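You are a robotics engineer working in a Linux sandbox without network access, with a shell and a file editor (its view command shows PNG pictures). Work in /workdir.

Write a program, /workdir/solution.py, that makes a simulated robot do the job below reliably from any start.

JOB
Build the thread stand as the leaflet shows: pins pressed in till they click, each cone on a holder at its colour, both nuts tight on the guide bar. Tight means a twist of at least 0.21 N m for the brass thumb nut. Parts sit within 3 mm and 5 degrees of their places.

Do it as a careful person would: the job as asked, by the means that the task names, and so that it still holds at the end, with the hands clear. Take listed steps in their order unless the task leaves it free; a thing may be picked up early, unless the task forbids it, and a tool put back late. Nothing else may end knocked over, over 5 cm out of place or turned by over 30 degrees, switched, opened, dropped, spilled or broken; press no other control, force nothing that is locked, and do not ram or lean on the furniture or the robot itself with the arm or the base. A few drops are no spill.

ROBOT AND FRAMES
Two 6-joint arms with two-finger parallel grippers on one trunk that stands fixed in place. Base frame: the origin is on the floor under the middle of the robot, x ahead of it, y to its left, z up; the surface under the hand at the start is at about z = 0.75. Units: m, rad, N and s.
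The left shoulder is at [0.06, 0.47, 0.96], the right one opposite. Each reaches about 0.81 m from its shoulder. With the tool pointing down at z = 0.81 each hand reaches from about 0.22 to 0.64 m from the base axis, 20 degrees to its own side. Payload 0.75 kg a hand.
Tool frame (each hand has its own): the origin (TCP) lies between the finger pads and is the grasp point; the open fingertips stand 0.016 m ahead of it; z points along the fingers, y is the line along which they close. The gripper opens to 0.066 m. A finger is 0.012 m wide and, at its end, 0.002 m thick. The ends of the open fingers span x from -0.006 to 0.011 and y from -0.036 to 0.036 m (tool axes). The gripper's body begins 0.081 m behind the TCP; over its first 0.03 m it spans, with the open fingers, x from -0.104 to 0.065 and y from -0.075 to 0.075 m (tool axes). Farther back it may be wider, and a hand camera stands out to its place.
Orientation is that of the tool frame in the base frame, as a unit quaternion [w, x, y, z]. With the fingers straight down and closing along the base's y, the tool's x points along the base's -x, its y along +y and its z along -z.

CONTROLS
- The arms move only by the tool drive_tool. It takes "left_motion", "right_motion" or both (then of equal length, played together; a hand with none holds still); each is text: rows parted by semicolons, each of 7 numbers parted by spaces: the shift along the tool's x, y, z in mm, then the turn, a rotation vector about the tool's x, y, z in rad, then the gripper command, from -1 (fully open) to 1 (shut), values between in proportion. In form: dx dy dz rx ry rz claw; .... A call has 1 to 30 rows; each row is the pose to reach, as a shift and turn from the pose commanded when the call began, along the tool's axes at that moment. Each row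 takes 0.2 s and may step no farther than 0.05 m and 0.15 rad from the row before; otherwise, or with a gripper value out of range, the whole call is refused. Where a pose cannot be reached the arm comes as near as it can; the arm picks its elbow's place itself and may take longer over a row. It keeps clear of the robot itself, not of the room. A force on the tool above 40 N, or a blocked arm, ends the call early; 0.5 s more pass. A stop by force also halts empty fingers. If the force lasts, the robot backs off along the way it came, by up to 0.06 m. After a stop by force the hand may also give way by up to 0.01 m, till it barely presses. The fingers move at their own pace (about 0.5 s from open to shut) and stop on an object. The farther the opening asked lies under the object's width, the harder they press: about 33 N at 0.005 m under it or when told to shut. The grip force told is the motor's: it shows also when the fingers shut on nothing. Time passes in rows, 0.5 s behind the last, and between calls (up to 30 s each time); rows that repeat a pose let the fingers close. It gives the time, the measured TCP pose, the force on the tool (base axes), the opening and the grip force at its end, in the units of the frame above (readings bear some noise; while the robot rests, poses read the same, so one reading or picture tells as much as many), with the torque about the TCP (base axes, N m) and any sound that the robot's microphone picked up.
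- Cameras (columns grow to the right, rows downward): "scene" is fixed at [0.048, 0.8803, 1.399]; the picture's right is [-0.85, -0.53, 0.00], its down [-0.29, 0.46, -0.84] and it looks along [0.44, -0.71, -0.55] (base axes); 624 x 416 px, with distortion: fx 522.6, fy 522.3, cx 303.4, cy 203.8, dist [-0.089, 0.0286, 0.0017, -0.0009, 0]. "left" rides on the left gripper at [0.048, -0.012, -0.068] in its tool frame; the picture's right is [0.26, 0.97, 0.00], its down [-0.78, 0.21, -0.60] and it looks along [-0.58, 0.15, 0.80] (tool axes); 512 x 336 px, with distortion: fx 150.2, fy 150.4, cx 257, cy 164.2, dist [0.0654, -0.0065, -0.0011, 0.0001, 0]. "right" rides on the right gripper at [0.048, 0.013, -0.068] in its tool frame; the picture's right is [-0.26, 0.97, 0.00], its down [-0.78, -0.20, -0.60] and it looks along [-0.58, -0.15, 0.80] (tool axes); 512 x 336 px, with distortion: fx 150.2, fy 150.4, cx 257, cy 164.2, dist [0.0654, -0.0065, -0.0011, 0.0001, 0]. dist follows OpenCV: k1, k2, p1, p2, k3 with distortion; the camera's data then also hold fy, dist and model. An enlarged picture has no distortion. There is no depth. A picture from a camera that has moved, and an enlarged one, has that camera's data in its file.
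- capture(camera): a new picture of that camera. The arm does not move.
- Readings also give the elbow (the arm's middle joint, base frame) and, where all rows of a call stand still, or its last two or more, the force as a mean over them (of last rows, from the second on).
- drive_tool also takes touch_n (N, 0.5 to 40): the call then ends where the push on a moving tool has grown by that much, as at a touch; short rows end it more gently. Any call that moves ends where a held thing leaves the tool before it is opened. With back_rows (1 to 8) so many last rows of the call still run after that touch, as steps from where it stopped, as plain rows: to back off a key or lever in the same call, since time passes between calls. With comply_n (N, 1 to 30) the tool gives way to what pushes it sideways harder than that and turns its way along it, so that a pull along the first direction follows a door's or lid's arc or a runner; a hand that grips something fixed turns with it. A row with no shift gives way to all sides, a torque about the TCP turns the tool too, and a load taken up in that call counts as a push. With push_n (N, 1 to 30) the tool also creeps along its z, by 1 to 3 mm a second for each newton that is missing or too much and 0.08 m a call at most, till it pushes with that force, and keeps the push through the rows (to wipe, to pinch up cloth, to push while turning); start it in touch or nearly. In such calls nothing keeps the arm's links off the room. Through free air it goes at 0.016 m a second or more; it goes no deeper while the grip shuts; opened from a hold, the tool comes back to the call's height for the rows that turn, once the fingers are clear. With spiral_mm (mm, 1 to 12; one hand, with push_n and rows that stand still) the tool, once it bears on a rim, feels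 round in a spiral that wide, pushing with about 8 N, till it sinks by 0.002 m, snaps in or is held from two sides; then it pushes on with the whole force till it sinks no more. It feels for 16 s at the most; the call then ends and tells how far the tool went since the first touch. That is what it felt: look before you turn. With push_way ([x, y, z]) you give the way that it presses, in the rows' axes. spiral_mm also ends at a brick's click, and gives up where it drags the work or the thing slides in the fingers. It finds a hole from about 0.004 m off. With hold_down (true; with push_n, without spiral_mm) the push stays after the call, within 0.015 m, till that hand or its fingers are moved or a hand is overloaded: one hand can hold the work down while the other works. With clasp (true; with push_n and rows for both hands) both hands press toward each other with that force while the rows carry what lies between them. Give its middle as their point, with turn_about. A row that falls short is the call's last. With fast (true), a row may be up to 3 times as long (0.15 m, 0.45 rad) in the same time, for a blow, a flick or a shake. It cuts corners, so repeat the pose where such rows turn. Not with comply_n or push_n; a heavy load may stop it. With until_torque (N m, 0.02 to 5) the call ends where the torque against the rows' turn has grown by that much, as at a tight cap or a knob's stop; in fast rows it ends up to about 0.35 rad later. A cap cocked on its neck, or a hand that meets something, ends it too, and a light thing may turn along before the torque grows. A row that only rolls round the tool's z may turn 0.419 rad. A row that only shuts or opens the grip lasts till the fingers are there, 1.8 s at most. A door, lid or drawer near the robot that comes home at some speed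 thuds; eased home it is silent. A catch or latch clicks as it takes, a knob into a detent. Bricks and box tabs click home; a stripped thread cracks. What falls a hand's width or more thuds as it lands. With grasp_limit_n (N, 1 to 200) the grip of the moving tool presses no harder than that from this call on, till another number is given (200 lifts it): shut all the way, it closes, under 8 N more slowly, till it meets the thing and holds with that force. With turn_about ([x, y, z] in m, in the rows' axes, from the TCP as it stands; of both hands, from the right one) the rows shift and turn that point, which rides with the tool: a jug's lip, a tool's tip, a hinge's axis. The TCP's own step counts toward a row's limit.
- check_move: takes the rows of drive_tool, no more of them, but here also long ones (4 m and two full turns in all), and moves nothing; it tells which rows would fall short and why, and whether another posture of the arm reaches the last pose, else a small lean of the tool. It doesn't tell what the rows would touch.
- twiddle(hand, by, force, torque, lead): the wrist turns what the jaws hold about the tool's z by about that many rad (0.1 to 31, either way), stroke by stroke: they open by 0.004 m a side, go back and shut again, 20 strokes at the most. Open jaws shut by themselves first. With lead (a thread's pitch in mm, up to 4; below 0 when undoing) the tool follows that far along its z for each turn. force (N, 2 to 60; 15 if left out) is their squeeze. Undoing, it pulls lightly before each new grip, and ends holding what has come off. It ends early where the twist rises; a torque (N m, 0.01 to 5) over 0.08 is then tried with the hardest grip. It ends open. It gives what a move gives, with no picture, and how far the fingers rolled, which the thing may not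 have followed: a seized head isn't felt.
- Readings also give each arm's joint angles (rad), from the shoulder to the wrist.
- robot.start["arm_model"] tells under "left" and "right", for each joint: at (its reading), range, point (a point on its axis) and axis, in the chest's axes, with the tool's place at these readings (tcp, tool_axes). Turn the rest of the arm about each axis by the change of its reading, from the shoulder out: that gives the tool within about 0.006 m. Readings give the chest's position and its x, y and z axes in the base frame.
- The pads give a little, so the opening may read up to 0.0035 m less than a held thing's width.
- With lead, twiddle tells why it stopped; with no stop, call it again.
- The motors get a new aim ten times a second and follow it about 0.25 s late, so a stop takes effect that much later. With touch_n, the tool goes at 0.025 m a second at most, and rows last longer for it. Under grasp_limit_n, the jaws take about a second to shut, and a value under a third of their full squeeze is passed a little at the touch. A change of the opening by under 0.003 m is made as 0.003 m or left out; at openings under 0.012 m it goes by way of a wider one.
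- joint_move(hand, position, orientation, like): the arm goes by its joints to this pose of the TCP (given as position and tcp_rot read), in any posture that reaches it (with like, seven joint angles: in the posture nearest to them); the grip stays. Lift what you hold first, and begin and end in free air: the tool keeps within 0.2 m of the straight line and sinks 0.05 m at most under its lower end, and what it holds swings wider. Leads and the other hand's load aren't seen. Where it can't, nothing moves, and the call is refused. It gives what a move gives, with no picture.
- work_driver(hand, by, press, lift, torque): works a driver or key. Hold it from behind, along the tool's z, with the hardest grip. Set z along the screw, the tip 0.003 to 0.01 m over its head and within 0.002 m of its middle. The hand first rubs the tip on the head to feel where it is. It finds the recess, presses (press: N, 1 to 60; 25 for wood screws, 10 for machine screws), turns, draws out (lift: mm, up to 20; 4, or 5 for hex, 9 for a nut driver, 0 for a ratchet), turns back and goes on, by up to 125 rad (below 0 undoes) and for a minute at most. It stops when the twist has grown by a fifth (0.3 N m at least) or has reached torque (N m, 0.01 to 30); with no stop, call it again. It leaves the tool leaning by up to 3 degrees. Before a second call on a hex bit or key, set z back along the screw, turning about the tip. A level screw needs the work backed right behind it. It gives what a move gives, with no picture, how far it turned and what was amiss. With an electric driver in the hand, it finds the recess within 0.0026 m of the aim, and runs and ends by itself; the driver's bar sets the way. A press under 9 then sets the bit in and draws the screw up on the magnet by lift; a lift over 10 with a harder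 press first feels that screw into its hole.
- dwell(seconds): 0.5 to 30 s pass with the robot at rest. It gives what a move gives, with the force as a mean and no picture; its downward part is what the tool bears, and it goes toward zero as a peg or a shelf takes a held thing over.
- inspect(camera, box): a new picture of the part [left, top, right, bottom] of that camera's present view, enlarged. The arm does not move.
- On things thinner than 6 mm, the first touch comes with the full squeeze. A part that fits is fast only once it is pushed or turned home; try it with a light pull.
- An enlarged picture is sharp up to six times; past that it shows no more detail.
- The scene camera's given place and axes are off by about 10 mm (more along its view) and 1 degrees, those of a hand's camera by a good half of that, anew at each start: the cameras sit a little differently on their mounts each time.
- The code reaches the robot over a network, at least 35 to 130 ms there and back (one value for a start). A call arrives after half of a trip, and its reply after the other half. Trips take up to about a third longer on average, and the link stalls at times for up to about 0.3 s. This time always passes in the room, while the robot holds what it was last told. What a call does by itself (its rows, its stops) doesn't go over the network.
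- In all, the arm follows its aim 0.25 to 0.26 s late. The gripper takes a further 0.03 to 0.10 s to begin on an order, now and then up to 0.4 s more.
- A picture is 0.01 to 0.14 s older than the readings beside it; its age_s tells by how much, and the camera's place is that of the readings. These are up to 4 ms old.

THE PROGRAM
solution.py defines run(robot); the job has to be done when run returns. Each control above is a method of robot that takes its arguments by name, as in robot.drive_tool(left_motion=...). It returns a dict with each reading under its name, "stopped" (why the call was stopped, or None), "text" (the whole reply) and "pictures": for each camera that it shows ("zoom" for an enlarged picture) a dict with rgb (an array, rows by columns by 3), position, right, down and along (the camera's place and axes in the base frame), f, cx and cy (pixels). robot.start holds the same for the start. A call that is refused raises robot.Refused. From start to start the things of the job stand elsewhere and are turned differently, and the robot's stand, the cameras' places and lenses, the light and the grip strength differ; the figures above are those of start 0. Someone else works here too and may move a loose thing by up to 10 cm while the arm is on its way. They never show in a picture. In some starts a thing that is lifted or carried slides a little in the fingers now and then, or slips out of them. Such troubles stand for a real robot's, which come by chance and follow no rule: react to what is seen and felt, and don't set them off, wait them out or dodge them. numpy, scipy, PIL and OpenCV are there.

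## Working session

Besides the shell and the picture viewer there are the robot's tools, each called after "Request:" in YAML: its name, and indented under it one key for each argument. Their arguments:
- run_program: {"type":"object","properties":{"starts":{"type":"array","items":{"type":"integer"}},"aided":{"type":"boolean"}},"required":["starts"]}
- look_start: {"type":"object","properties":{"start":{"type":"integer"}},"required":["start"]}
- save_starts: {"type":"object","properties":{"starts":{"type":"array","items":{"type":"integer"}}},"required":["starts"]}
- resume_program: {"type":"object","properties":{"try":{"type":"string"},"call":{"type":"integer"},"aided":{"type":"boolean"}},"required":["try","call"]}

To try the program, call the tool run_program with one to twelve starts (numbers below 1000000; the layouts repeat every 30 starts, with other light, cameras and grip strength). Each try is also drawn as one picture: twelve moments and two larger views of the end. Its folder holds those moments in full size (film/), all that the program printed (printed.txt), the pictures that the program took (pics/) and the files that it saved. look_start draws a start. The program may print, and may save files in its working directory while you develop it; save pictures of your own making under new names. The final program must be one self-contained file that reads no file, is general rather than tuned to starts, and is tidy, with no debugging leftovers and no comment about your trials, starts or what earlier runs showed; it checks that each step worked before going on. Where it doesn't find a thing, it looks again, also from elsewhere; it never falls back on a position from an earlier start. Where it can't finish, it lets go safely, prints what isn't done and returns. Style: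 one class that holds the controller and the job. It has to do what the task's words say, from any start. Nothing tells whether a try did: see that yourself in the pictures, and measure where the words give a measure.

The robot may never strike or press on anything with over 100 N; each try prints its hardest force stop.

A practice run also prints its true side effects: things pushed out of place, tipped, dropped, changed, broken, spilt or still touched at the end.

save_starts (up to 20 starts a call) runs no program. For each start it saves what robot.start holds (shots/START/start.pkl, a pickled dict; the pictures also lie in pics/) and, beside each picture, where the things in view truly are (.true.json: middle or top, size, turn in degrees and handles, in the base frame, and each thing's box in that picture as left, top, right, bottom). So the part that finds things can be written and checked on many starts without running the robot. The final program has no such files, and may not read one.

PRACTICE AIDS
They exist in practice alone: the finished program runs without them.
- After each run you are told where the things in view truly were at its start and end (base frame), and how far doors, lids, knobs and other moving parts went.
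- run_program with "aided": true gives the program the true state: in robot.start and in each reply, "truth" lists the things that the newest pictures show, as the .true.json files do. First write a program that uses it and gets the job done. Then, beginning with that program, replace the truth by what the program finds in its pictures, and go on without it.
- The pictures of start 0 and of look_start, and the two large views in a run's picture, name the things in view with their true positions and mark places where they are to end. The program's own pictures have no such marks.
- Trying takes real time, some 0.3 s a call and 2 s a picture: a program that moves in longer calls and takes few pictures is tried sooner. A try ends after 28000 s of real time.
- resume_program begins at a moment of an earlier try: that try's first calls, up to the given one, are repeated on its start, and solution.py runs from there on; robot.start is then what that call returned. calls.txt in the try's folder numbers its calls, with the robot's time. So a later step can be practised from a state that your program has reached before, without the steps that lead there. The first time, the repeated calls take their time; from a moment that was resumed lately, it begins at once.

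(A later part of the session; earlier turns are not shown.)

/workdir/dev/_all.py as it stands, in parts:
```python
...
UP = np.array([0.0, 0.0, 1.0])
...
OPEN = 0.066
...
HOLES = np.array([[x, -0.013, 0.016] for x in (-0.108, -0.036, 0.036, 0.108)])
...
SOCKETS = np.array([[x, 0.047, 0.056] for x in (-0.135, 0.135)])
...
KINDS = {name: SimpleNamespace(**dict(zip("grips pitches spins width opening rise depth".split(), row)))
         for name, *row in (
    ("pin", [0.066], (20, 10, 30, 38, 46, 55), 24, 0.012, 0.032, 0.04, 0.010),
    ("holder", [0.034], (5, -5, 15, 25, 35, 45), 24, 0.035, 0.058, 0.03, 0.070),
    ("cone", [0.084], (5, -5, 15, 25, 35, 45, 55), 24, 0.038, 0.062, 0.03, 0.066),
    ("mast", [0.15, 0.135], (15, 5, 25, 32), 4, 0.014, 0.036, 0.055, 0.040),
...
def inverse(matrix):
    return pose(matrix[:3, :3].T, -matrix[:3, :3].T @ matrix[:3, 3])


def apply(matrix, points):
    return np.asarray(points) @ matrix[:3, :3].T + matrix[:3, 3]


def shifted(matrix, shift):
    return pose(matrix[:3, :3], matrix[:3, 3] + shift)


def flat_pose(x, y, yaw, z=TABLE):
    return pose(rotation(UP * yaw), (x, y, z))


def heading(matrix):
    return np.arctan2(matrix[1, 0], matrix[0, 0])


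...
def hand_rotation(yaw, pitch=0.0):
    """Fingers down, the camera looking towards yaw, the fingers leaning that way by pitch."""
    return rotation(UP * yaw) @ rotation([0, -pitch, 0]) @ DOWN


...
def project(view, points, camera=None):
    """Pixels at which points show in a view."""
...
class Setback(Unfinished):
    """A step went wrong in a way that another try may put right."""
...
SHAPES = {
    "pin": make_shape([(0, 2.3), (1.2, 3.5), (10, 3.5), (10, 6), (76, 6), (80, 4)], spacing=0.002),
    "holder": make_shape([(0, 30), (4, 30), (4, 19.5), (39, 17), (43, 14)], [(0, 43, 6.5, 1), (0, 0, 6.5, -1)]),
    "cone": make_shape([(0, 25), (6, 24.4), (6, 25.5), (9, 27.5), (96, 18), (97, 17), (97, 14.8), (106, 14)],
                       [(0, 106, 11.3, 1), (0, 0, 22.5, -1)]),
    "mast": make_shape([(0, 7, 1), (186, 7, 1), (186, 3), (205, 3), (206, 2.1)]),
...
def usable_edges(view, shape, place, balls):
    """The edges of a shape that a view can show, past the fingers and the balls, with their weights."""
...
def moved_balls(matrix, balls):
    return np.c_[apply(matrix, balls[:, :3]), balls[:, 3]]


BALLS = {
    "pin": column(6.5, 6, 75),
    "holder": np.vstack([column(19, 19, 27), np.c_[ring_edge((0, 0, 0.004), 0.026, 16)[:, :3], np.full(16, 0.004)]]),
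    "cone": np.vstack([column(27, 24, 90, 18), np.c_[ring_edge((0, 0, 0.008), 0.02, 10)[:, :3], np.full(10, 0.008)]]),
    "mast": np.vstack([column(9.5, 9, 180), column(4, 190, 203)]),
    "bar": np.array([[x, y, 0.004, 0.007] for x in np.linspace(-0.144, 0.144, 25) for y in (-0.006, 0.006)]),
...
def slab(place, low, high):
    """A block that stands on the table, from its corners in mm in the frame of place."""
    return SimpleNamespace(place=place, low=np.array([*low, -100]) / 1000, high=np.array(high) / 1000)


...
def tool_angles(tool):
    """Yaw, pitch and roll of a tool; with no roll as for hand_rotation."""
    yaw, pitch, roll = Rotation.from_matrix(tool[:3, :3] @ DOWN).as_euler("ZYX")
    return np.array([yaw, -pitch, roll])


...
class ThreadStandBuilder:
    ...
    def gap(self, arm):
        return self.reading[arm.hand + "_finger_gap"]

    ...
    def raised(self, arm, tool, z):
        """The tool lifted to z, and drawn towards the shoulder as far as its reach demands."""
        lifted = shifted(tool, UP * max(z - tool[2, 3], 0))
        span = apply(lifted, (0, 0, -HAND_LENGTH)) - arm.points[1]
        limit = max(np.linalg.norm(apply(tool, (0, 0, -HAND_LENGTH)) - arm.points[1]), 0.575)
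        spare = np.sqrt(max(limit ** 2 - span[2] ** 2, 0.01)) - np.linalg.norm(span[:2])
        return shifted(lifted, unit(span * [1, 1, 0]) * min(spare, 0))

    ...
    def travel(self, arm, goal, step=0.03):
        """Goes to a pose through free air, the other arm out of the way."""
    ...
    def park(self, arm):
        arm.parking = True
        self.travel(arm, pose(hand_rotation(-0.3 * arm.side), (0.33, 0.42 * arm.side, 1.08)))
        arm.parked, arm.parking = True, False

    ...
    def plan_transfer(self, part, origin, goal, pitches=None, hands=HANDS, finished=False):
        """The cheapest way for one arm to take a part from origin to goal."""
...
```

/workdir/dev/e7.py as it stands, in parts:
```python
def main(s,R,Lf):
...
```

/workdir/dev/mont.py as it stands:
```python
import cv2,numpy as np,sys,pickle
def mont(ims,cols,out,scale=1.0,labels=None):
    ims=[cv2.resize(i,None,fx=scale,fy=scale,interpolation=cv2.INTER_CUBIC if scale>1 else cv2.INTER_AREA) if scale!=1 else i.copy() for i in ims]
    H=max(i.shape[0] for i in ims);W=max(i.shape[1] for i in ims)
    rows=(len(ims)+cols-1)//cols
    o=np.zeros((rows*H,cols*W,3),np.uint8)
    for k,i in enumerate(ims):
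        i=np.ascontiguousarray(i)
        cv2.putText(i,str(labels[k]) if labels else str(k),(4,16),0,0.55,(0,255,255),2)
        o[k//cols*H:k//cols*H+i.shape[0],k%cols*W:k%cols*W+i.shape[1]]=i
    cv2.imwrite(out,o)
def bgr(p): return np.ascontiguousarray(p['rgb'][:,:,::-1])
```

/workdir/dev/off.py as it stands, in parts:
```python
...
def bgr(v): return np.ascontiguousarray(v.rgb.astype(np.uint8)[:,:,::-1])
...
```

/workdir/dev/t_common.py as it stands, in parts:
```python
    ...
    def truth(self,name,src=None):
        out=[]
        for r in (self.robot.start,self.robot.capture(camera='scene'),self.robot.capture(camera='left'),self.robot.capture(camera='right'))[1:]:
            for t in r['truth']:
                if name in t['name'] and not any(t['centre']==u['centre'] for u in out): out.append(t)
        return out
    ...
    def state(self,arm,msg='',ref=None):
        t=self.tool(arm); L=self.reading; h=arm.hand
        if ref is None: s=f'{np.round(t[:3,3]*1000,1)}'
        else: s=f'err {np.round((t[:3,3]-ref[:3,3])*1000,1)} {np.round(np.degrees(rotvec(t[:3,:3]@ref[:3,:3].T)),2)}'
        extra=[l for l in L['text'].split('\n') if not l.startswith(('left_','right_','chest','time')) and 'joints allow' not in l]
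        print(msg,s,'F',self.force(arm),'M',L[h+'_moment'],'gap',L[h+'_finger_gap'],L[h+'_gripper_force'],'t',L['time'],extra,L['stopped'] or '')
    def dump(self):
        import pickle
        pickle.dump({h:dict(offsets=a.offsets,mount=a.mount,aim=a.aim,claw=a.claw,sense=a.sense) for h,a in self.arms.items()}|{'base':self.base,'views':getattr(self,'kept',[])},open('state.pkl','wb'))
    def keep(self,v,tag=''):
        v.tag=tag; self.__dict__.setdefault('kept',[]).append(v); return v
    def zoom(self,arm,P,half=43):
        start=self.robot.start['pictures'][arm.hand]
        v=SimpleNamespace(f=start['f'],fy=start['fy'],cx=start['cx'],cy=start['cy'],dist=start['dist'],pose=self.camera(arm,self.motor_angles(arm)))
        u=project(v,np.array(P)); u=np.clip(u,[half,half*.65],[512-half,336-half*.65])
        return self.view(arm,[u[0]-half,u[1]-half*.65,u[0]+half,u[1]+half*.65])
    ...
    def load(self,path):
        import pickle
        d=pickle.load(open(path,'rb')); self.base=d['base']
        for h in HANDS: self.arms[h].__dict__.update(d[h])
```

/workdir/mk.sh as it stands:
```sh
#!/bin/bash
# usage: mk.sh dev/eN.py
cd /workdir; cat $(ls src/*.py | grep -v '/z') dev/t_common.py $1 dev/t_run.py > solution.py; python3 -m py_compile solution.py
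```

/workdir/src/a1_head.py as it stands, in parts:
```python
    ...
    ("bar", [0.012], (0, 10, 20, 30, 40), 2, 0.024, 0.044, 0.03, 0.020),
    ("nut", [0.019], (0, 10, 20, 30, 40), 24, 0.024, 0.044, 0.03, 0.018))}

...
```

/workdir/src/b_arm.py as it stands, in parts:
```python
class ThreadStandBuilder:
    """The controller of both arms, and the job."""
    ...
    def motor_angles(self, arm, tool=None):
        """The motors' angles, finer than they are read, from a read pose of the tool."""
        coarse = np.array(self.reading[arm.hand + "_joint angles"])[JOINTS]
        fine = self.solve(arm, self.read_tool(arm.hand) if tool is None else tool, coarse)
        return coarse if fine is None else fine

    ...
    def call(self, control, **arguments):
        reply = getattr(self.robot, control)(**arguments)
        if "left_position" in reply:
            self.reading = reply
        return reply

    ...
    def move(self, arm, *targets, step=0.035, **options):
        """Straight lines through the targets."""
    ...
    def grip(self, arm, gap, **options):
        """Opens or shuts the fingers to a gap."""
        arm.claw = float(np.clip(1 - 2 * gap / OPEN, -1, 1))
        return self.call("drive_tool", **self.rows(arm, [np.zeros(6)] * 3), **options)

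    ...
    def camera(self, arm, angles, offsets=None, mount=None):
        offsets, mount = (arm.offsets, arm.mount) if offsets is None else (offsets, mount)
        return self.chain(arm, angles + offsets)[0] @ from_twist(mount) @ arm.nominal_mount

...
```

```bash
cd /workdir; cat > src/d_handle.py <<'E'

    # ---------------------------------------------------------------- looking at parts

    def lens(self, arm):
        """A hand's camera as it stands now, without taking a picture."""
        picture, angles = self.robot.start["pictures"][arm.hand], self.motor_angles(arm)
        return SimpleNamespace(rgb=picture["rgb"], f=picture["f"], fy=picture["fy"], cx=picture["cx"],
                               cy=picture["cy"], dist=np.array(picture["dist"], float), gap=self.gap(arm),
                               pose=self.camera(arm, angles), tool=self.tool(arm))

    def zoom(self, arm, points, margin=0.006):
        """A picture enlarged as far as it can be to show the points."""
        lens = self.lens(arm)
        size = np.array(lens.rgb.shape[1::-1], float)
        border = lens.f * margin / np.linalg.norm(points - lens.pose[:3, 3], axis=1)[:, None]
        pixels = project(lens, points)
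        low, high = np.clip((pixels - border).min(0), 0, size), np.clip((pixels + border).max(0), 0, size)
        half = size / 2 * max(((high - low) / size).max(), 1 / 6)
        if half[0] > 0.45 * size[0]:
            return self.view(arm)
        middle = np.clip((low + high) / 2, half, size - half)
        return self.view(arm, np.r_[middle - half, middle + half])

    def examine(self, arm, part, guess, frame, spread, span=(0, 1)):
        """Fits a part in a close picture of the span of its height."""
        shape, balls = SHAPES[part.kind], self.balls([part])
        edge, _ = usable_edges(self.lens(arm), shape, guess, balls)
        level = apply(inverse(guess), edge[:, :3])[:, 2] / shape.height
        points = edge[(level > span[0] - 0.01) & (level < span[1] + 0.01), :3]
        if len(points) < 8:
            return SimpleNamespace(pose=guess, share=0.0, count=0.0, strain=0.0, doubt=np.array(spread))
        view = self.zoom(arm, points, 0.004 + 2 * max(spread[:3]))
        return fit_shape([view], shape, guess, frame, spread, balls)

    def look_in_hand(self, arm, loose=1.0):
        """Measures how the held part lies between the fingers."""
        part, tool = arm.held, self.tool(arm)
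        spread = np.array([0.0012, 0.0005, 0.0012, 0.012, 0.02, 0.015]) * [loose, 1, loose, 1, loose, 1]
        fit = self.examine(arm, part, tool @ arm.in_hand, tool, spread, (0, 0.6) if part.kind == "mast" else (0, 1))
        if fit.share > 0.45:
            arm.in_hand = inverse(tool) @ fit.pose
        return fit

    # ---------------------------------------------------------------- taking and putting

    def settle(self, arm, target, within=0.0006, tries=3):
        """Moves to a pose, and again until it is there."""
        for _ in range(tries):
            self.move(arm, target, step=0.015)
            if np.linalg.norm(self.tool(arm)[:2, 3] - target[:2, 3]) < within:
                break

    def take(self, arm, part, grasp):
        kind = KINDS[part.kind]
        top = moved_balls(part.pose, BALLS[part.kind])
        target = part.pose @ grasp
        over = max((top[:, 2] + top[:, 3]).max() + 0.04 - target[2, 3], 0.05)
        arm.claw = 1 - 2 * kind.opening / OPEN
        self.travel(arm, self.raised(arm, target, target[2, 3] + over))
        frame = pose(place=part.pose[:3, 3])
        fit = self.examine(arm, part, part.pose, frame, (0.004, 0.004, 0.001, 0.02, 0.02, 0.02))
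        if fit.share < 0.5:
            raise Setback("not there")
        part.pose = fit.pose
        target = part.pose @ grasp
        self.move(arm, shifted(target, UP * over * 0.6), target, step=0.02)
        self.settle(arm, target, 0.001, 2)
        before = self.tool(arm)
        self.grip(arm, 0)
        if abs(self.gap(arm) - kind.width + 0.0015) > 0.004:
            raise Setback("missed")
        arm.held, arm.in_hand = part, inverse(before) @ part.pose
        arm.in_hand[1, 3] -= apply(arm.in_hand, (0, 0, grasp[2, 3]))[1]
        self.move(arm, shifted(self.tool(arm), UP * kind.rise), step=0.012)
        self.look_in_hand(arm)

    def holding(self, arm, place):
        """The tool's pose that puts the held part at a place."""
        return place @ inverse(arm.in_hand)

    def enter(self, arm, goal, depth):
        """Starts the held part into its place."""
        entry = shifted(goal, UP * depth)
        self.travel(arm, self.holding(arm, shifted(entry, UP * 0.014)))
        for attempt in range(6):
            self.look_in_hand(arm)
            target = self.holding(arm, entry)
            self.settle(arm, shifted(target, UP * 0.003))
            self.move(arm, shifted(target, -UP * 0.006), step=0.003)
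            if target[2, 3] - self.tool(arm)[2, 3] > 0.003:
                return
            self.look_in_hand(arm)
            self.move(arm, shifted(target, UP * 0.01), step=0.01)
        raise Setback("no entry")

    def places(self, kind):
        spots = {"pin": HOLES - UP * 0.010, "holder": HOLES, "cone": HOLES + UP * 0.004, "mast": SOCKETS - UP * 0.04,
                 "bar": [SOCKETS.mean(0) + UP * 0.146], "nut": SOCKETS + UP * 0.154}[kind]
        return [self.base @ pose(place=spot) for spot in spots]
E
python3 - <<'E'
s=open('/workdir/dev/t_common.py').read()
import re
# drop dev copies that now live in src
def drop(s,name):
    return re.sub(r'    def '+name+r'\(self.*?(?=\n    def )\n','',s,flags=re.S)
s=drop(s,'settle'); s=s.replace('def zoom(self,arm,P,half=43)','def zoom_at(self,arm,P,half=43)')
s+='''    def parts_from_truth(self):
        import json
        names={'pin':'pin','holder':'holder','thread cone':'cone','mast':'mast','guide bar':'bar','nut':'nut'}
        T=self.truth('')
        for t in T:
            kind=[v for k,v in names.items() if k in t['name']]
            if not kind: continue
            k=kind[0]; P=flat_pose(*t['centre'][:2],np.radians(t['yaw']) if k in('mast','bar') else 0,t['centre'][2]-SHAPES[k].height/2)
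            self.parts.append(SimpleNamespace(kind=k,pose=P,colour=t['name'].split()[0]))
    def side_view(self,arm,P,yaw,tag,half=43,pitch=80,dist=0.08):
        Rm=hand_rotation(np.radians(yaw),np.radians(pitch)); self.travel(arm,pose(Rm,np.array(P)-Rm@np.array([0.035,0,dist])))
        self.call('dwell',seconds=0.5); return self.keep(self.zoom_at(arm,P,half),tag)
'''
open('/workdir/dev/t_common.py','w').write(s)
E
cat > dev/t_run.py <<'E'

def _fmt(f):
    return f'{np.round(f.pose[:3,3]*1000,1)} ax {np.round(np.degrees(f.pose[:2,2]),1)} yaw {np.degrees(heading(f.pose)):.1f} sh {f.share:.2f} n {f.count:.0f} st {f.strain:.1f} d {np.round(f.doubt[:3]*1000,1)} {np.round(np.degrees(f.doubt[3:]),1)}'
_fit=fit_shape; S=None; VERBOSE=set(globals().get('VERBOSE',('move','grip','fit','travel')))
def fit_shape(views,shape,guess,frame,spread,balls=(),**kw):
    f=_fit(views,shape,guess,frame,spread,balls,**kw); kind=[k for k in SHAPES if SHAPES[k] is shape][0]
    v=views[-1]; n=len(S.__dict__.setdefault('kept',[]))
    c=SimpleNamespace(**{k:x for k,x in v.__dict__.items() if k not in('distances','fingers','rgb','classes')},rgb=v.rgb.astype(np.uint8)); c.fit=(kind,guess,frame,spread,np.array(balls,np.float32),f)
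    S.keep(c,kind)
    if 'fit' in VERBOSE: print(f'   #{n} fit {kind}',_fmt(f),'moved',np.round((f.pose[:3,3]-guess[:3,3])*1000,1))
    return f
def _wrap(name,after):
    old=getattr(ThreadStandBuilder,name)
    def new(self,*a,**k):
        r=old(self,*a,**k)
        if name in VERBOSE: after(self,r,*a,**k)
        return r
    setattr(ThreadStandBuilder,name,new)
_wrap('move',lambda s,r,arm,*T,**k: s.state(arm,'   move',T[-1]))
_wrap('travel',lambda s,r,arm,T,*a,**k: s.state(arm,f'  travel {arm.hand} {np.round(T[:3,3],3)} {np.round(np.degrees(tool_angles(T)))}',T))
_wrap('grip',lambda s,r,arm,*T,**k: s.state(arm,'   grip'))
def run(robot):
    global S
    import time,traceback; t0=time.time(); np.set_printoptions(suppress=True,linewidth=200)
    S=s=ThreadStandBuilder(robot)
    try: main(s,s.arms['right'],s.arms['left'])
    except Exception: print(traceback.format_exc())
    s.dump(); print('wall',time.time()-t0,'cpu',time.process_time(),'sim',s.reading['time'])
E
cat > dev/show.py <<'E'
import sys; sys.path.insert(0,'/workdir/dev')
from off import *
V=pickle.load(open(sys.argv[1]+'/state.pkl','rb'))['views']
idx=eval(sys.argv[2]) if len(sys.argv)>2 and sys.argv[2]!='all' else range(len(V))
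ims=[]
for i in idx:
    v=V[i]; im=bgr(v)
    if hasattr(v,'fit') and len(sys.argv)<6: over(v,v.fit[0],v.fit[5].pose,im,balls=v.fit[4])
    ims.append(im)
mont(ims,int(sys.argv[3]) if len(sys.argv)>3 else 3,'/workdir/v/a.png',float(sys.argv[4]) if len(sys.argv)>4 else 1,[f'{i} {V[i].tag}' for i in idx])
print(len(V))
E
python3 - <<'E'
import json
print(json.load(open('/workdir/shots/18/pics/'+[f for f in __import__('os').listdir('/workdir/shots/18/pics') if f.endswith('true.json')][0]))
 if 0 else open('/workdir/shots/18/pics/000_right.true.json').read()[:600])
E
```

```text
{"time_s": 0.0, "things": [{"name": "thread stand base", "centre": [0.391, -0.046, 0.778], "size": [0.31, 0.134, 0.056], "yaw": -89.0, "tilt": 0, "foot_top_z": [0.75, 0.806], "box": [233, 44, 438, 155]}, {"name": "cone holder", "centre": [0.24, 0.175, 0.779], "size": [0.06, 0.06, 0.043], "yaw": -90.0, "tilt": 0, "foot_top_z": [0.758, 0.801]}, {"name": "red thread cone", "centre": [0.347, 0.267, 0.811], "size": [0.055, 0.055, 0.106], "yaw": -46.0, "tilt": 0, "foot_top_z": [0.758, 0.864], "box": [533, 40, 542, 62]}, {"name": "cone holder", "centre": [0.32, 0.175, 0.779], "size": [0.06, 0.06, 0.0
```

```bash
cd /workdir; cat >> dev/t_common.py <<'E'
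    def setup18(self):
        self.load('/workdir/runs/010_start18/state.pkl')
        for a in self.arms.values(): a.aim=None; a.claw=-1; a.sense=np.zeros(6)
        self.parts_from_truth()
        B=[p for p in self.parts if p.kind=='bar'][0].pose
        self.parts=[p for p in self.parts if p.kind!='nut']+[SimpleNamespace(kind='nut',pose=pose(place=apply(B,(x,0.053,-0.01))),colour='') for x in (-0.045,0.015)]
        B=shifted(B,-UP*0.018)
        self.fixtures=[slab(B,(-155,-23),(153,137,8)),slab(B,(-150,92),(22,121,20)),slab(B,(45,91),(150,121,43)),slab(flat_pose(0.24,0.175,0),(-40,-45),(280,135,8))]
    def of(self,kind): return [p for p in self.parts if p.kind==kind]
E
cat > dev/e8.py <<'E'

def main(s,R,Lf):
    s.setup18(); print([(p.kind,p.colour) for p in s.parts])
    def showoff(arm,part,pitch,hs,half):
        other=Lf if arm is R else R
        home=part.pose.copy()
        pl=s.plan_transfer(part,home,home,pitches=[pitch],hands=[arm.hand]); print(part.kind,pl.cost)
        s.take(arm,part,pl.take); home=part.pose.copy(); t0=s.tool(arm); ih=arm.in_hand.copy()
        y=-0.1*other.side
        tool=pose(hand_rotation(other.side*1.0,np.radians(pitch)),(0.33,y,0.96+pl.take[2,3]*0.7))
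        s.travel(arm,tool); s.look_in_hand(arm)
        for h in hs:
            P=apply(s.tool(arm)@arm.in_hand,(0,0,h))
            v=s.side_view(other,P,arm.side*75,part.kind+'side',half,pitch=75,dist=0.09); v.part=s.tool(arm)@arm.in_hand
        if part.kind in('holder','nut','mast'):
            s.move(arm,shifted(tool,UP*0.06)); P=apply(s.tool(arm)@arm.in_hand,(0,0,0))
            v=s.keep(s.zoom_at(other,P,half),part.kind+'under'); v.part=s.tool(arm)@arm.in_hand
        s.park(other)
        s.travel(arm,shifted(t0,UP*0.02)); 
        if part.kind in('pin','mast'): s.enter(arm,home,KINDS[part.kind].rise-0.022)
        s.move(arm,s.holding(arm,home),step=0.01); s.grip(arm,KINDS[part.kind].opening); arm.held=None
        s.move(arm,shifted(s.tool(arm),UP*0.08))
    showoff(R,s.of('nut')[0],0,[0.008],43)
    showoff(Lf,s.of('holder')[0],5,[0.02],55)
    showoff(Lf,s.of('cone')[0],5,[0.02,0.09],65)
    showoff(R,s.of('mast')[0],15,[0.005,0.195],43)
    s.travel(R,pose(hand_rotation(0),(0.36,-0.15,0.95)))
    for yaw in (-90,-45): s.side_view(Lf,(0.36,-0.15,1.02),yaw,'gripper',128,pitch=75,dist=0.2)
E
./mk.sh dev/e8.py
```

```text
(no output)
```

Request:
run_program:
  starts: [18]
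  aided: true

```text
start 18: the program ran to its end; ended at 7 s after 6 calls; force stops 0; side effects: none; picture: runs/014_start18/film.png
truly, at the start (base frame, m): thread stand base middle [0.391, -0.046, 0.778], turned -89.0 degrees; cone holder middle [0.24, 0.175, 0.779], turned -90.0 degrees; red thread cone middle [0.347, 0.267, 0.811], turned -46.0 degrees; cone holder middle [0.32, 0.175, 0.779], turned -90.0 degrees; yellow thread cone middle [0.24, 0.265, 0.811], turned -90.0 degrees; cone holder middle [0.4, 0.175, 0.779], turned -90.0 degrees; green thread cone middle [0.516, 0.321, 0.807], turned 74.0 degrees; cone holder middle [0.517, 0.168, 0.779], turned -2.0 degrees; blue thread cone middle [0.244, 0.367, 0.803], turned 16.0 degrees; square mast middle [0.323, -0.5, 0.861], turned -96.0 degrees; square mast middle [0.317, -0.563, 0.861], turned -96.0 degrees; thread guide bar middle [0.224, -0.425, 0.772], turned -96.0 degrees; spool pin middle [0.343, -0.305, 0.8], turned -96.0 degrees; spool pin middle [0.339, -0.349, 0.8], turned -96.0 degrees; spool pin middle [0.334, -0.394, 0.8], turned -96.0 degrees; spool pin middle [0.329, -0.439, 0.8], turned -96.0 degrees
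truly, at the end (base frame, m): thread stand base middle [0.391, -0.046, 0.778], turned -89.0 degrees; cone holder middle [0.24, 0.175, 0.779], turned -90.0 degrees; red thread cone middle [0.347, 0.267, 0.811], turned -46.0 degrees; cone holder middle [0.32, 0.175, 0.779], turned -90.0 degrees; yellow thread cone middle [0.24, 0.265, 0.811], turned -90.0 degrees; cone holder middle [0.4, 0.175, 0.779], turned -90.0 degrees; green thread cone middle [0.516, 0.321, 0.807], turned 74.0 degrees; cone holder middle [0.517, 0.168, 0.779], turned -2.0 degrees; blue thread cone middle [0.244, 0.367, 0.803], turned 16.0 degrees; square mast middle [0.323, -0.5, 0.861], turned -96.0 degrees; square mast middle [0.317, -0.563, 0.861], turned -96.0 degrees; thread guide bar middle [0.224, -0.425, 0.772], turned -96.0 degrees; spool pin middle [0.343, -0.305, 0.8], turned -96.0 degrees; spool pin middle [0.339, -0.349, 0.8], turned -96.0 degrees; spool pin middle [0.334, -0.394, 0.8], turned -96.0 degrees; spool pin middle [0.329, -0.439, 0.8], turned -96.0 degrees
[('holder', 'cone'), ('cone', 'red'), ('holder', 'cone'), ('cone', 'yellow'), ('holder', 'cone'), ('cone', 'green'), ('holder', 'cone'), ('cone', 'blue'), ('mast', 'square'), ('mast', 'square'), ('bar', 'thread'), ('pin', 'spool'), ('pin', 'spool'), ('pin', 'spool'), ('pin', 'spool'), ('nut', ''), ('nut', '')]
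nut 5.026293777082662
  travel left [0.33 0.42 1.08] [-17.  -0.   0.] err [ 0.3 -0.3 -1.7] [0.18 0.1  0.19] F [ 5.5 -1.4  2.8] M [0.02, -0.12, 0.04] gap 0.0659 0.1 t 3.4 [] 
  travel right [ 0.281 -0.386  0.827] [ 0. -0.  0.] err [-1.1 -3.2  1. ] [-0.25  0.11 -0.26] F [0.6 0.2 2.1] M [-0.01, 0.19, -0.03] gap 0.0441 0.0 t 6.8 [] 
   #0 fit nut [ 281.9 -381.6  759.1] ax [0.7 0.1] yaw -0.0 sh 0.40 n 50 st 1.7 d [0.2 0.1 0.4] [0.5 0.4 1.1] moved [0.5 4.2 1.1]
Traceback (most recent call last):
  File "solution.py", line 1055, in run
    try: main(s,s.arms['right'],s.arms['left'])
         ~~~~^^^^^^^^^^^^^^^^^^^^^^^^^^^^^^^^^^
  File "solution.py", line 1024, in main
    showoff(R,s.of('nut')[0],0,[0.008],43)
    ~~~~~~~^^^^^^^^^^^^^^^^^^^^^^^^^^^^^^^
  File "solution.py", line 1009, in showoff
    s.take(arm,part,pl.take); home=part.pose.copy(); t0=s.tool(arm); ih=arm.in_hand.copy()
    ~~~~~~^^^^^^^^^^^^^^^^^^
  File "solution.py", line 878, in take
    raise Setback("not there")
<run_path>.Setback: not there

wall 5.828305959701538 cpu 0.71408725 sim 6.8
```

```bash
cd /workdir; python3 dev/show.py runs/014_start18 '[0]' 1 1.6
```

```text
1
```

View /workdir/v/a.png

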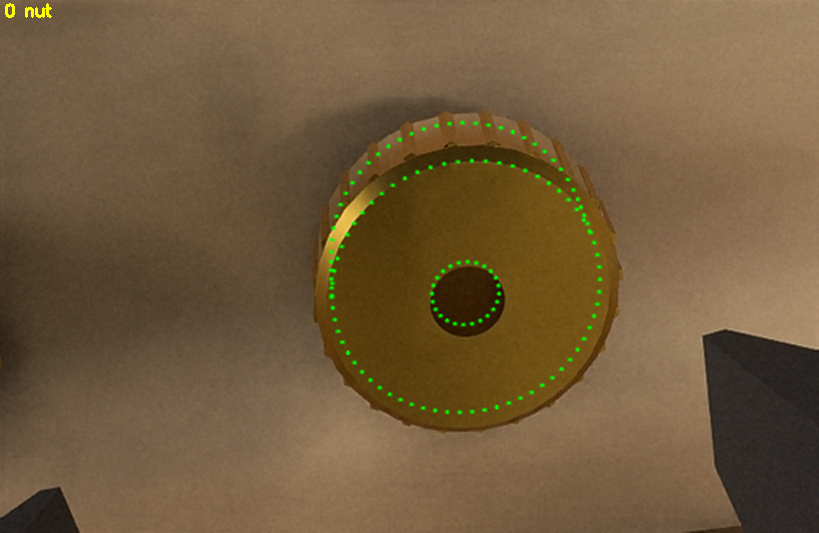

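```bash
cd /workdir; grep -h nut truth.txt | head -3; sed -i 's/"nut": make_shape(.*/"nut": make_shape([(0, 8), (6, 8), (6, 13.5), (15, 13.5), (16, 12.6)], [(0, 16, 3.3, 1)], 0.002),/' src/a2_shapes.py; sed -i 's/("nut", \[0.019\], (0, 10, 20, 30, 40), 24, 0.024, 0.044/("nut", [0.019], (0, 10, 20, 30, 40), 24, 0.027, 0.046/' src/a1_head.py; sed -i 's/if fit.share < 0.5:/if fit.share < 0.3:/' src/d_handle.py; ./mk.sh dev/e8.py
```

```text
(no output)
```

Request:
run_program:
  starts: [18]
  aided: true

```text
start 18: the program ran to its end; ended at 90 s after 49 calls; force stops 0; side effects: none; picture: runs/015_start18/film.png
truly, at the start (base frame, m): thread stand base middle [0.391, -0.046, 0.778], turned -89.0 degrees; cone holder middle [0.24, 0.175, 0.779], turned -90.0 degrees; red thread cone middle [0.347, 0.267, 0.811], turned -46.0 degrees; cone holder middle [0.32, 0.175, 0.779], turned -90.0 degrees; yellow thread cone middle [0.24, 0.265, 0.811], turned -90.0 degrees; cone holder middle [0.4, 0.175, 0.779], turned -90.0 degrees; green thread cone middle [0.516, 0.321, 0.807], turned 74.0 degrees; cone holder middle [0.517, 0.168, 0.779], turned -2.0 degrees; blue thread cone middle [0.244, 0.367, 0.803], turned 16.0 degrees; square mast middle [0.323, -0.5, 0.861], turned -96.0 degrees; square mast middle [0.317, -0.563, 0.861], turned -96.0 degrees; thread guide bar middle [0.224, -0.425, 0.772], turned -96.0 degrees; spool pin middle [0.343, -0.305, 0.8], turned -96.0 degrees; spool pin middle [0.339, -0.349, 0.8], turned -96.0 degrees; spool pin middle [0.334, -0.394, 0.8], turned -96.0 degrees; spool pin middle [0.329, -0.439, 0.8], turned -96.0 degrees
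truly, at the end (base frame, m): thread stand base middle [0.391, -0.046, 0.778], turned -89.0 degrees; cone holder middle [0.239, 0.175, 0.779], turned -97.0 degrees; red thread cone middle [0.388, 0.242, 0.811], turned -46.0 degrees; cone holder middle [0.32, 0.175, 0.779], turned -90.0 degrees; yellow thread cone middle [0.24, 0.265, 0.811], turned -90.0 degrees; cone holder middle [0.4, 0.175, 0.779], turned -90.0 degrees; green thread cone middle [0.516, 0.321, 0.807], turned 74.0 degrees; cone holder middle [0.517, 0.168, 0.779], turned -2.0 degrees; blue thread cone middle [0.244, 0.367, 0.803], turned 16.0 degrees; square mast middle [0.323, -0.5, 0.861], turned -96.0 degrees; square mast middle [0.317, -0.563, 0.861], turned -96.0 degrees; thread guide bar middle [0.224, -0.425, 0.772], turned -96.0 degrees; spool pin middle [0.343, -0.305, 0.8], turned -96.0 degrees; spool pin middle [0.339, -0.349, 0.8], turned -96.0 degrees; spool pin middle [0.334, -0.394, 0.8], turned -96.0 degrees; spool pin middle [0.329, -0.439, 0.8], turned -96.0 degrees
0.2] [0.2 0.2 0.8] moved [ 1.4  1.4 -0.1]
  travel left [0.33  0.1   0.984] [-57.   5.   0.] err [0.1 0.4 3.3] [-0.03  0.23  0.16] F [-5.  6. -3.] M [-0.06, -0.17, -0.03] gap 0.031 32.7 t 55.9 [] 
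   #7 fit holder [331.   98.3 948.2] ax [1.6 0.7] yaw -117.1 sh 0.65 n 88 st 1.9 d [0.1 0.1 0.2] [0.2 0.2 0.8] moved [ 1.4 -0.9 -0. ]
  travel right [0.311 0.023 1.025] [75. 75.  0.] err [-0.7  1.4  1.6] [ 0.46 -0.14  0.2 ] F [-2.9 -3.   1.6] M [-0.14, 0.0, -0.07] gap 0.0458 0.1 t 61.7 [] 
   move err [-0.4  0.8  3.5] [-0.11 -0.4   0.17] F [-0.2  1.9 -3.8] M [-0.17, -0.04, -0.02] gap 0.031 32.9 t 63.9 [] 
  travel right [ 0.33 -0.42  1.08] [17. -0.  0.] err [ 0.6 -0.9  1.1] [-0.07 -0.21 -0.2 ] F [-0.1  0.1 -3.3] M [0.03, -0.18, -0.01] gap 0.0458 0.0 t 69.6 [] 
  travel left [0.236 0.177 0.852] [60.  5. -0.] err [-0.5 -0.3  1.3] [ 0.01 -0.02  0.14] F [ 0.7 -1.5  1.7] M [0.14, 0.03, 0.0] gap 0.031 33.1 t 75.4 [] 
   move err [-0.7  2.1  0.3] [0.2  0.03 0.09] F [-2.3  4.6  3.5] M [0.11, 0.05, 0.0] gap 0.031 32.8 t 77.3 [] 
   grip [236.4 174.5 797. ] F [-2.06  3.74  1.87] M [0.12, 0.07, 0.05] gap 0.058 0.1 t 78.7 [] 
   move err [ 0.1 -0.2 -0.4] [-0.27  0.02  0.13] F [ 0.6 -0.8 -4.8] M [-0.08, -0.08, -0.04] gap 0.058 0.1 t 80.1 [] 
cone 0.001873012188086077
  travel left [0.347 0.267 0.906] [-30.   5.   0.] err [ 0.3 -0.4  2.5] [-0.16 -0.04 -0.05] F [-0.3 -0.9  1.9] M [0.03, 0.07, 0.05] gap 0.0619 0.1 t 85.5 [] 
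   #10 fit cone [342.5 272.  757.3] ax [-0.5  0.6] yaw 0.0 sh 0.35 n 67 st 2.0 d [0.3 0.2 0.3] [0.1 0.2 1.1] moved [-4.5  5.  -0.7]
   move err [ 0.2 -0.3  0.4] [ 0.07 -0.13 -0.32] F [ 1.1 -1.7  3. ] M [0.1, 0.08, 0.0] gap 0.0619 0.1 t 87.4 [] 
   move err [ 0.4 -0.4 -0.9] [ 0.02 -0.24  0.15] F [ 1.  -0.9  2.9] M [0.05, 0.15, 0.02] gap 0.0619 0.0 t 88.2 [] 
   grip [341.1 273.1 838.8] F [ 0.   -0.03  1.14] M [-0.08, -0.06, 0.02] gap 0.0 25.6 t 89.7 [] 
Traceback (most recent call last):
  File "solution.py", line 1055, in run
    try: main(s,s.arms['right'],s.arms['left'])
         ~~~~^^^^^^^^^^^^^^^^^^^^^^^^^^^^^^^^^^
  File "solution.py", line 1026, in main
    showoff(Lf,s.of('cone')[0],5,[0.02,0.09],65)
    ~~~~~~~^^^^^^^^^^^^^^^^^^^^^^^^^^^^^^^^^^^^^
  File "solution.py", line 1009, in showoff
    s.take(arm,part,pl.take); home=part.pose.copy(); t0=s.tool(arm); ih=arm.in_hand.copy()
    ~~~~~~^^^^^^^^^^^^^^^^^^
  File "solution.py", line 886, in take
    raise Setback("missed")
<run_path>.Setback: missed

wall 80.90083169937134 cpu 1.97821337 sim 89.7
```

```bash
cd /workdir; cut -c1-200 runs/015_start18/printed.txt | head -24; python3 dev/show.py runs/015_start18 all 3 1
```

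```text
[('holder', 'cone'), ('cone', 'red'), ('holder', 'cone'), ('cone', 'yellow'), ('holder', 'cone'), ('cone', 'green'), ('holder', 'cone'), ('cone', 'blue'), ('mast', 'square'), ('mast', 'square'), ('bar
nut 5.026293777082662
  travel left [0.33 0.42 1.08] [-17.  -0.   0.] err [ 0.3 -0.3 -1.7] [0.18 0.1  0.19] F [ 5.5 -1.4  2.8] M [0.02, -0.12, 0.04] gap 0.0659 0.1 t 3.4 [] 
  travel right [ 0.281 -0.386  0.827] [ 0. -0.  0.] err [-1.3 -2.4  0.5] [-0.36  0.1  -0.26] F [0.6 0.4 2.1] M [-0.01, 0.18, -0.03] gap 0.046 0.0 t 6.8 [] 
   #0 fit nut [ 282.4 -381.5  760.6] ax [-0.1 -0.1] yaw -0.0 sh 0.87 n 164 st 2.9 d [0.1 0.1 0.2] [0.3 0.3 0.9] moved [1.  4.3 2.6]
   move err [ 0.3 -1.5 -1.2] [-0.39  0.28 -0.35] F [1.6 0.2 2.2] M [-0.04, 0.14, -0.04] gap 0.046 0.0 t 8.3 [] 
   move err [-0.2 -0.8 -1.4] [-0.15  0.06  0.12] F [ 2.8  0.8 -4.8] M [-0.01, -0.07, 0.05] gap 0.046 0.0 t 9.0 [] 
   grip [ 281.9 -382.1  778.4] F [ 3.31  0.86 -0.53] M [-0.05, 0.17, -0.04] gap 0.0268 33.1 t 10.4 [] 
   move err [-0.4  1.   0.1] [-0.12 -0.28  0.13] F [ 0.2 -0.3 -4.8] M [0.08, -0.16, -0.04] gap 0.0268 33.2 t 11.8 [] 
   #1 fit nut [ 281.8 -381.   790.2] ax [-1.1  0.1] yaw 0.1 sh 0.94 n 123 st 0.7 d [0.1 0.  0.1] [0.3 0.2 0.7] moved [-0.2  0.1 -0.6]
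  travel right [ 0.33  -0.1    0.973] [57. -0.  0.] err [ 0.5 -1.2 -0.5] [ 0.02  0.11 -0.05] F [-4.  -5.8 -2.6] M [0.08, -0.12, -0.04] gap 0.0268 33.1 t 15.7 [] 
   #2 fit nut [ 329.3 -101.3  954.8] ax [ 0.4 -0.2] yaw 57.5 sh 0.90 n 119 st 1.7 d [0.1 0.  0.1] [0.2 0.2 0.8] moved [-1.1 -0.2  0.2]
  travel left [ 0.309 -0.026  1.02 ] [-75.  75.  -0.] err [-1.7 -1.6 -0.9] [-0.07  0.   -0.43] F [-2.7  4.9  0.9] M [0.12, -0.04, 0.06] gap 0.0659 0.0 t 21.4 [] 
   move err [ 0.  -0.1  0.8] [-0.05 -0.09 -0.19] F [ 0.6  0.7 -4.1] M [0.16, -0.07, -0.01] gap 0.0268 33.1 t 23.7 [] 
  travel left [0.33 0.42 1.08] [-17.  -0.   0.] err [0.7 1.3 0.5] [ 0.27 -0.03  0.31] F [ 1.1 -0.7 -3.5] M [-0.09, -0.13, 0.01] gap 0.0659 0.1 t 29.4 [] 
  travel right [ 0.282 -0.381  0.828] [ 0.  1. -0.] err [-0.  -1.   2.5] [-0.02 -0.1   0.15] F [0.8 0.4 2.2] M [-0.03, 0.15, -0.04] gap 0.0268 32.9 t 32.8 [] 
   move err [-1.  -1.3 -0.2] [ 0.05  0.14 -0.13] F [-1.5 -0.4 13.3] M [0.01, 0.21, 0.05] gap 0.0268 33.3 t 34.7 [] 
   grip [ 282.3 -384.4  777.3] F [-0.12 -0.2   4.55] M [-0.03, 0.13, -0.04] gap 0.0458 0.0 t 36.1 [] 
   move err [ 1.5  0.6 -1.9] [-0.03 -0.12  0.15] F [ 0.7 -0.7 -3.9] M [0.02, -0.14, 0.01] gap 0.0458 0.0 t 37.4 [] 
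holder 1.8191149148033818
  travel right [ 0.33 -0.42  1.08] [17. -0.  0.] err [0.7 0.4 0.3] [ 0.03 -0.09  0.05] F [-3.5 -0.2 -3. ] M [-0.02, -0.14, -0.02] gap 0.0458 0.0 t 39.8 [] 
  travel left [0.24  0.175 0.844] [60.  5.  0.] err [-0.4 -0.3 -0.5] [ 0.25  0.12 -0.03] F [ 1.7 -0.2  2.2] M [0.08, 0.09, 0.05] gap 0.058 0.1 t 44.2 [] 
   #5 fit holder [237.5 175.3 758.4] ax [-0.4  0.1] yaw 0.1 sh 0.79 n 151 st 1.2 d [0.  0.1 0.2] [0.1 0.1 0.9] moved [-2.5  0.3  0.9]
   move err [-0.6  1.6  5.4] [0.38 0.32 0.09] F [0.5 0.1 2.4] M [0.12, 0.1, 0.01] gap 0.058 0.1 t 45.8 ["left hand out of reach, approached as far as the arm can: row 4 (row 4: the arm would meet the 
11
```

View /workdir/v/a.png

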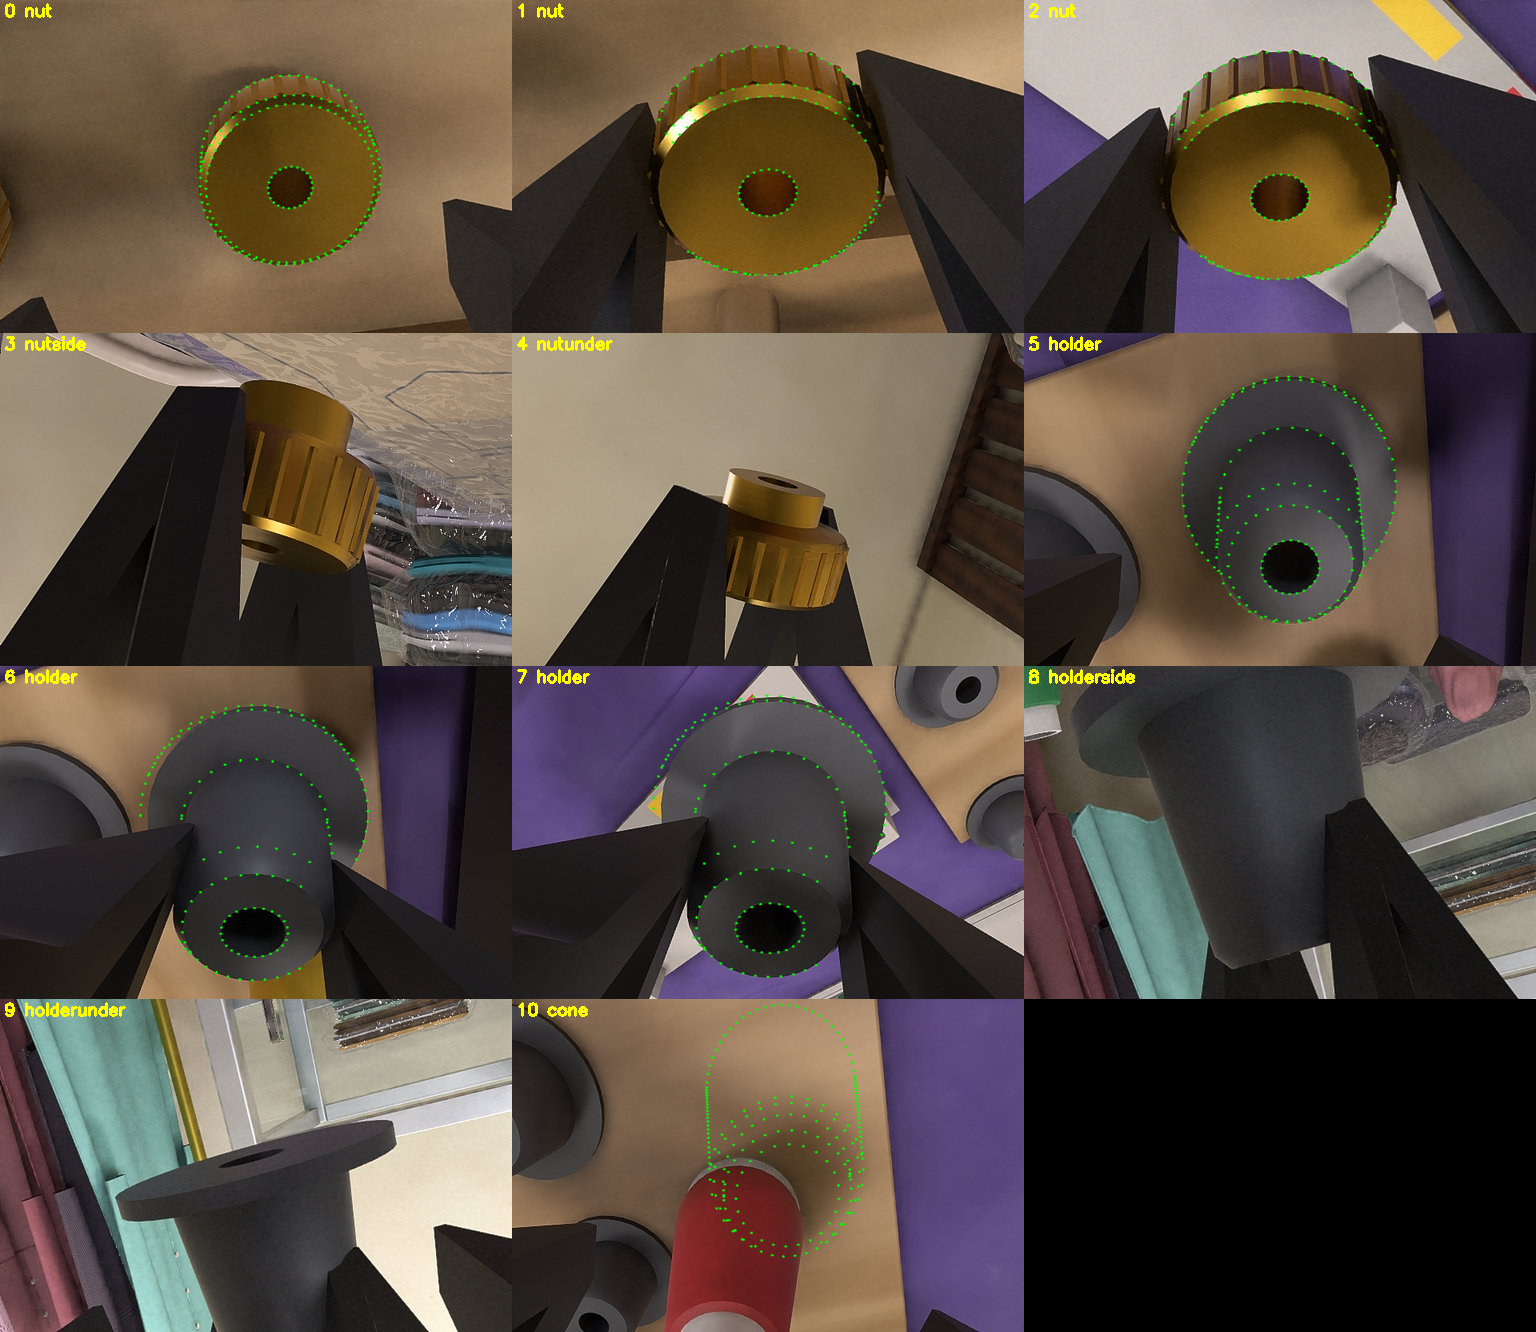

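```bash
cd /workdir; grep -h "out of reach" runs/015_start18/printed.txt; sed -n 25,30p runs/015_start18/printed.txt | cut -c1-220; python3 - <<'E'
import sys; sys.path.insert(0,'dev')
from off import *
ims=[cv2.imread('runs/015_start18/film/'+f) for f in sorted(os.listdir('runs/015_start18/film'))]
print([i.shape for i in ims][:2])
mont([ims[i] for i in (2,5,8,11)],2,'v/a.png',1)
E
```

```text
   move err [-0.6  1.6  5.4] [0.38 0.32 0.09] F [0.5 0.1 2.4] M [0.12, 0.1, 0.01] gap 0.058 0.1 t 45.8 ["left hand out of reach, approached as far as the arm can: row 4 (row 4: the arm would meet the robot's body; short by 0.006 m and 0.0 rad)"] 
   move err [-0.7  1.8  5. ] [0.38 0.32 0.09] F [ 0.2 -0.3  3.3] M [0.1, 0.11, 0.06] gap 0.058 0.1 t 46.5 [] 
   move err [-0.8  1.7  4.7] [0.43 0.48 0.09] F [ 0.4 -0.2  3.3] M [0.16, 0.11, 0.03] gap 0.058 0.1 t 47.3 [] 
   grip [236.6 176.6 796.7] F [ 1.27 -1.87  6.41] M [0.32, 0.27, -0.07] gap 0.031 32.6 t 48.6 [] 
   move err [-0.2  0.9  5.2] [ 0.13  0.04 -0.2 ] F [ 0.5  0.5 -4.7] M [-0.11, -0.1, -0.04] gap 0.031 32.8 t 50.0 [] 
   #6 fit holder [237.9 177.8 793.1] ax [-1.7  0.7] yaw -0.4 sh 0.69 n 93 st 2.1 d [0.1 0.1 0.2] [0.2 0.2 0.8] moved [ 1.4  1.4 -0.1]
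  travel left [0.33  0.1   0.984] [-57.   5.   0.] err [0.1 0.4 3.3] [-0.03  0.23  0.16] F [-5.  6. -3.] M [-0.06, -0.17, -0.03] gap 0.031 32.7 t 55.9 [] 
[(400, 640, 3), (400, 640, 3)]
```

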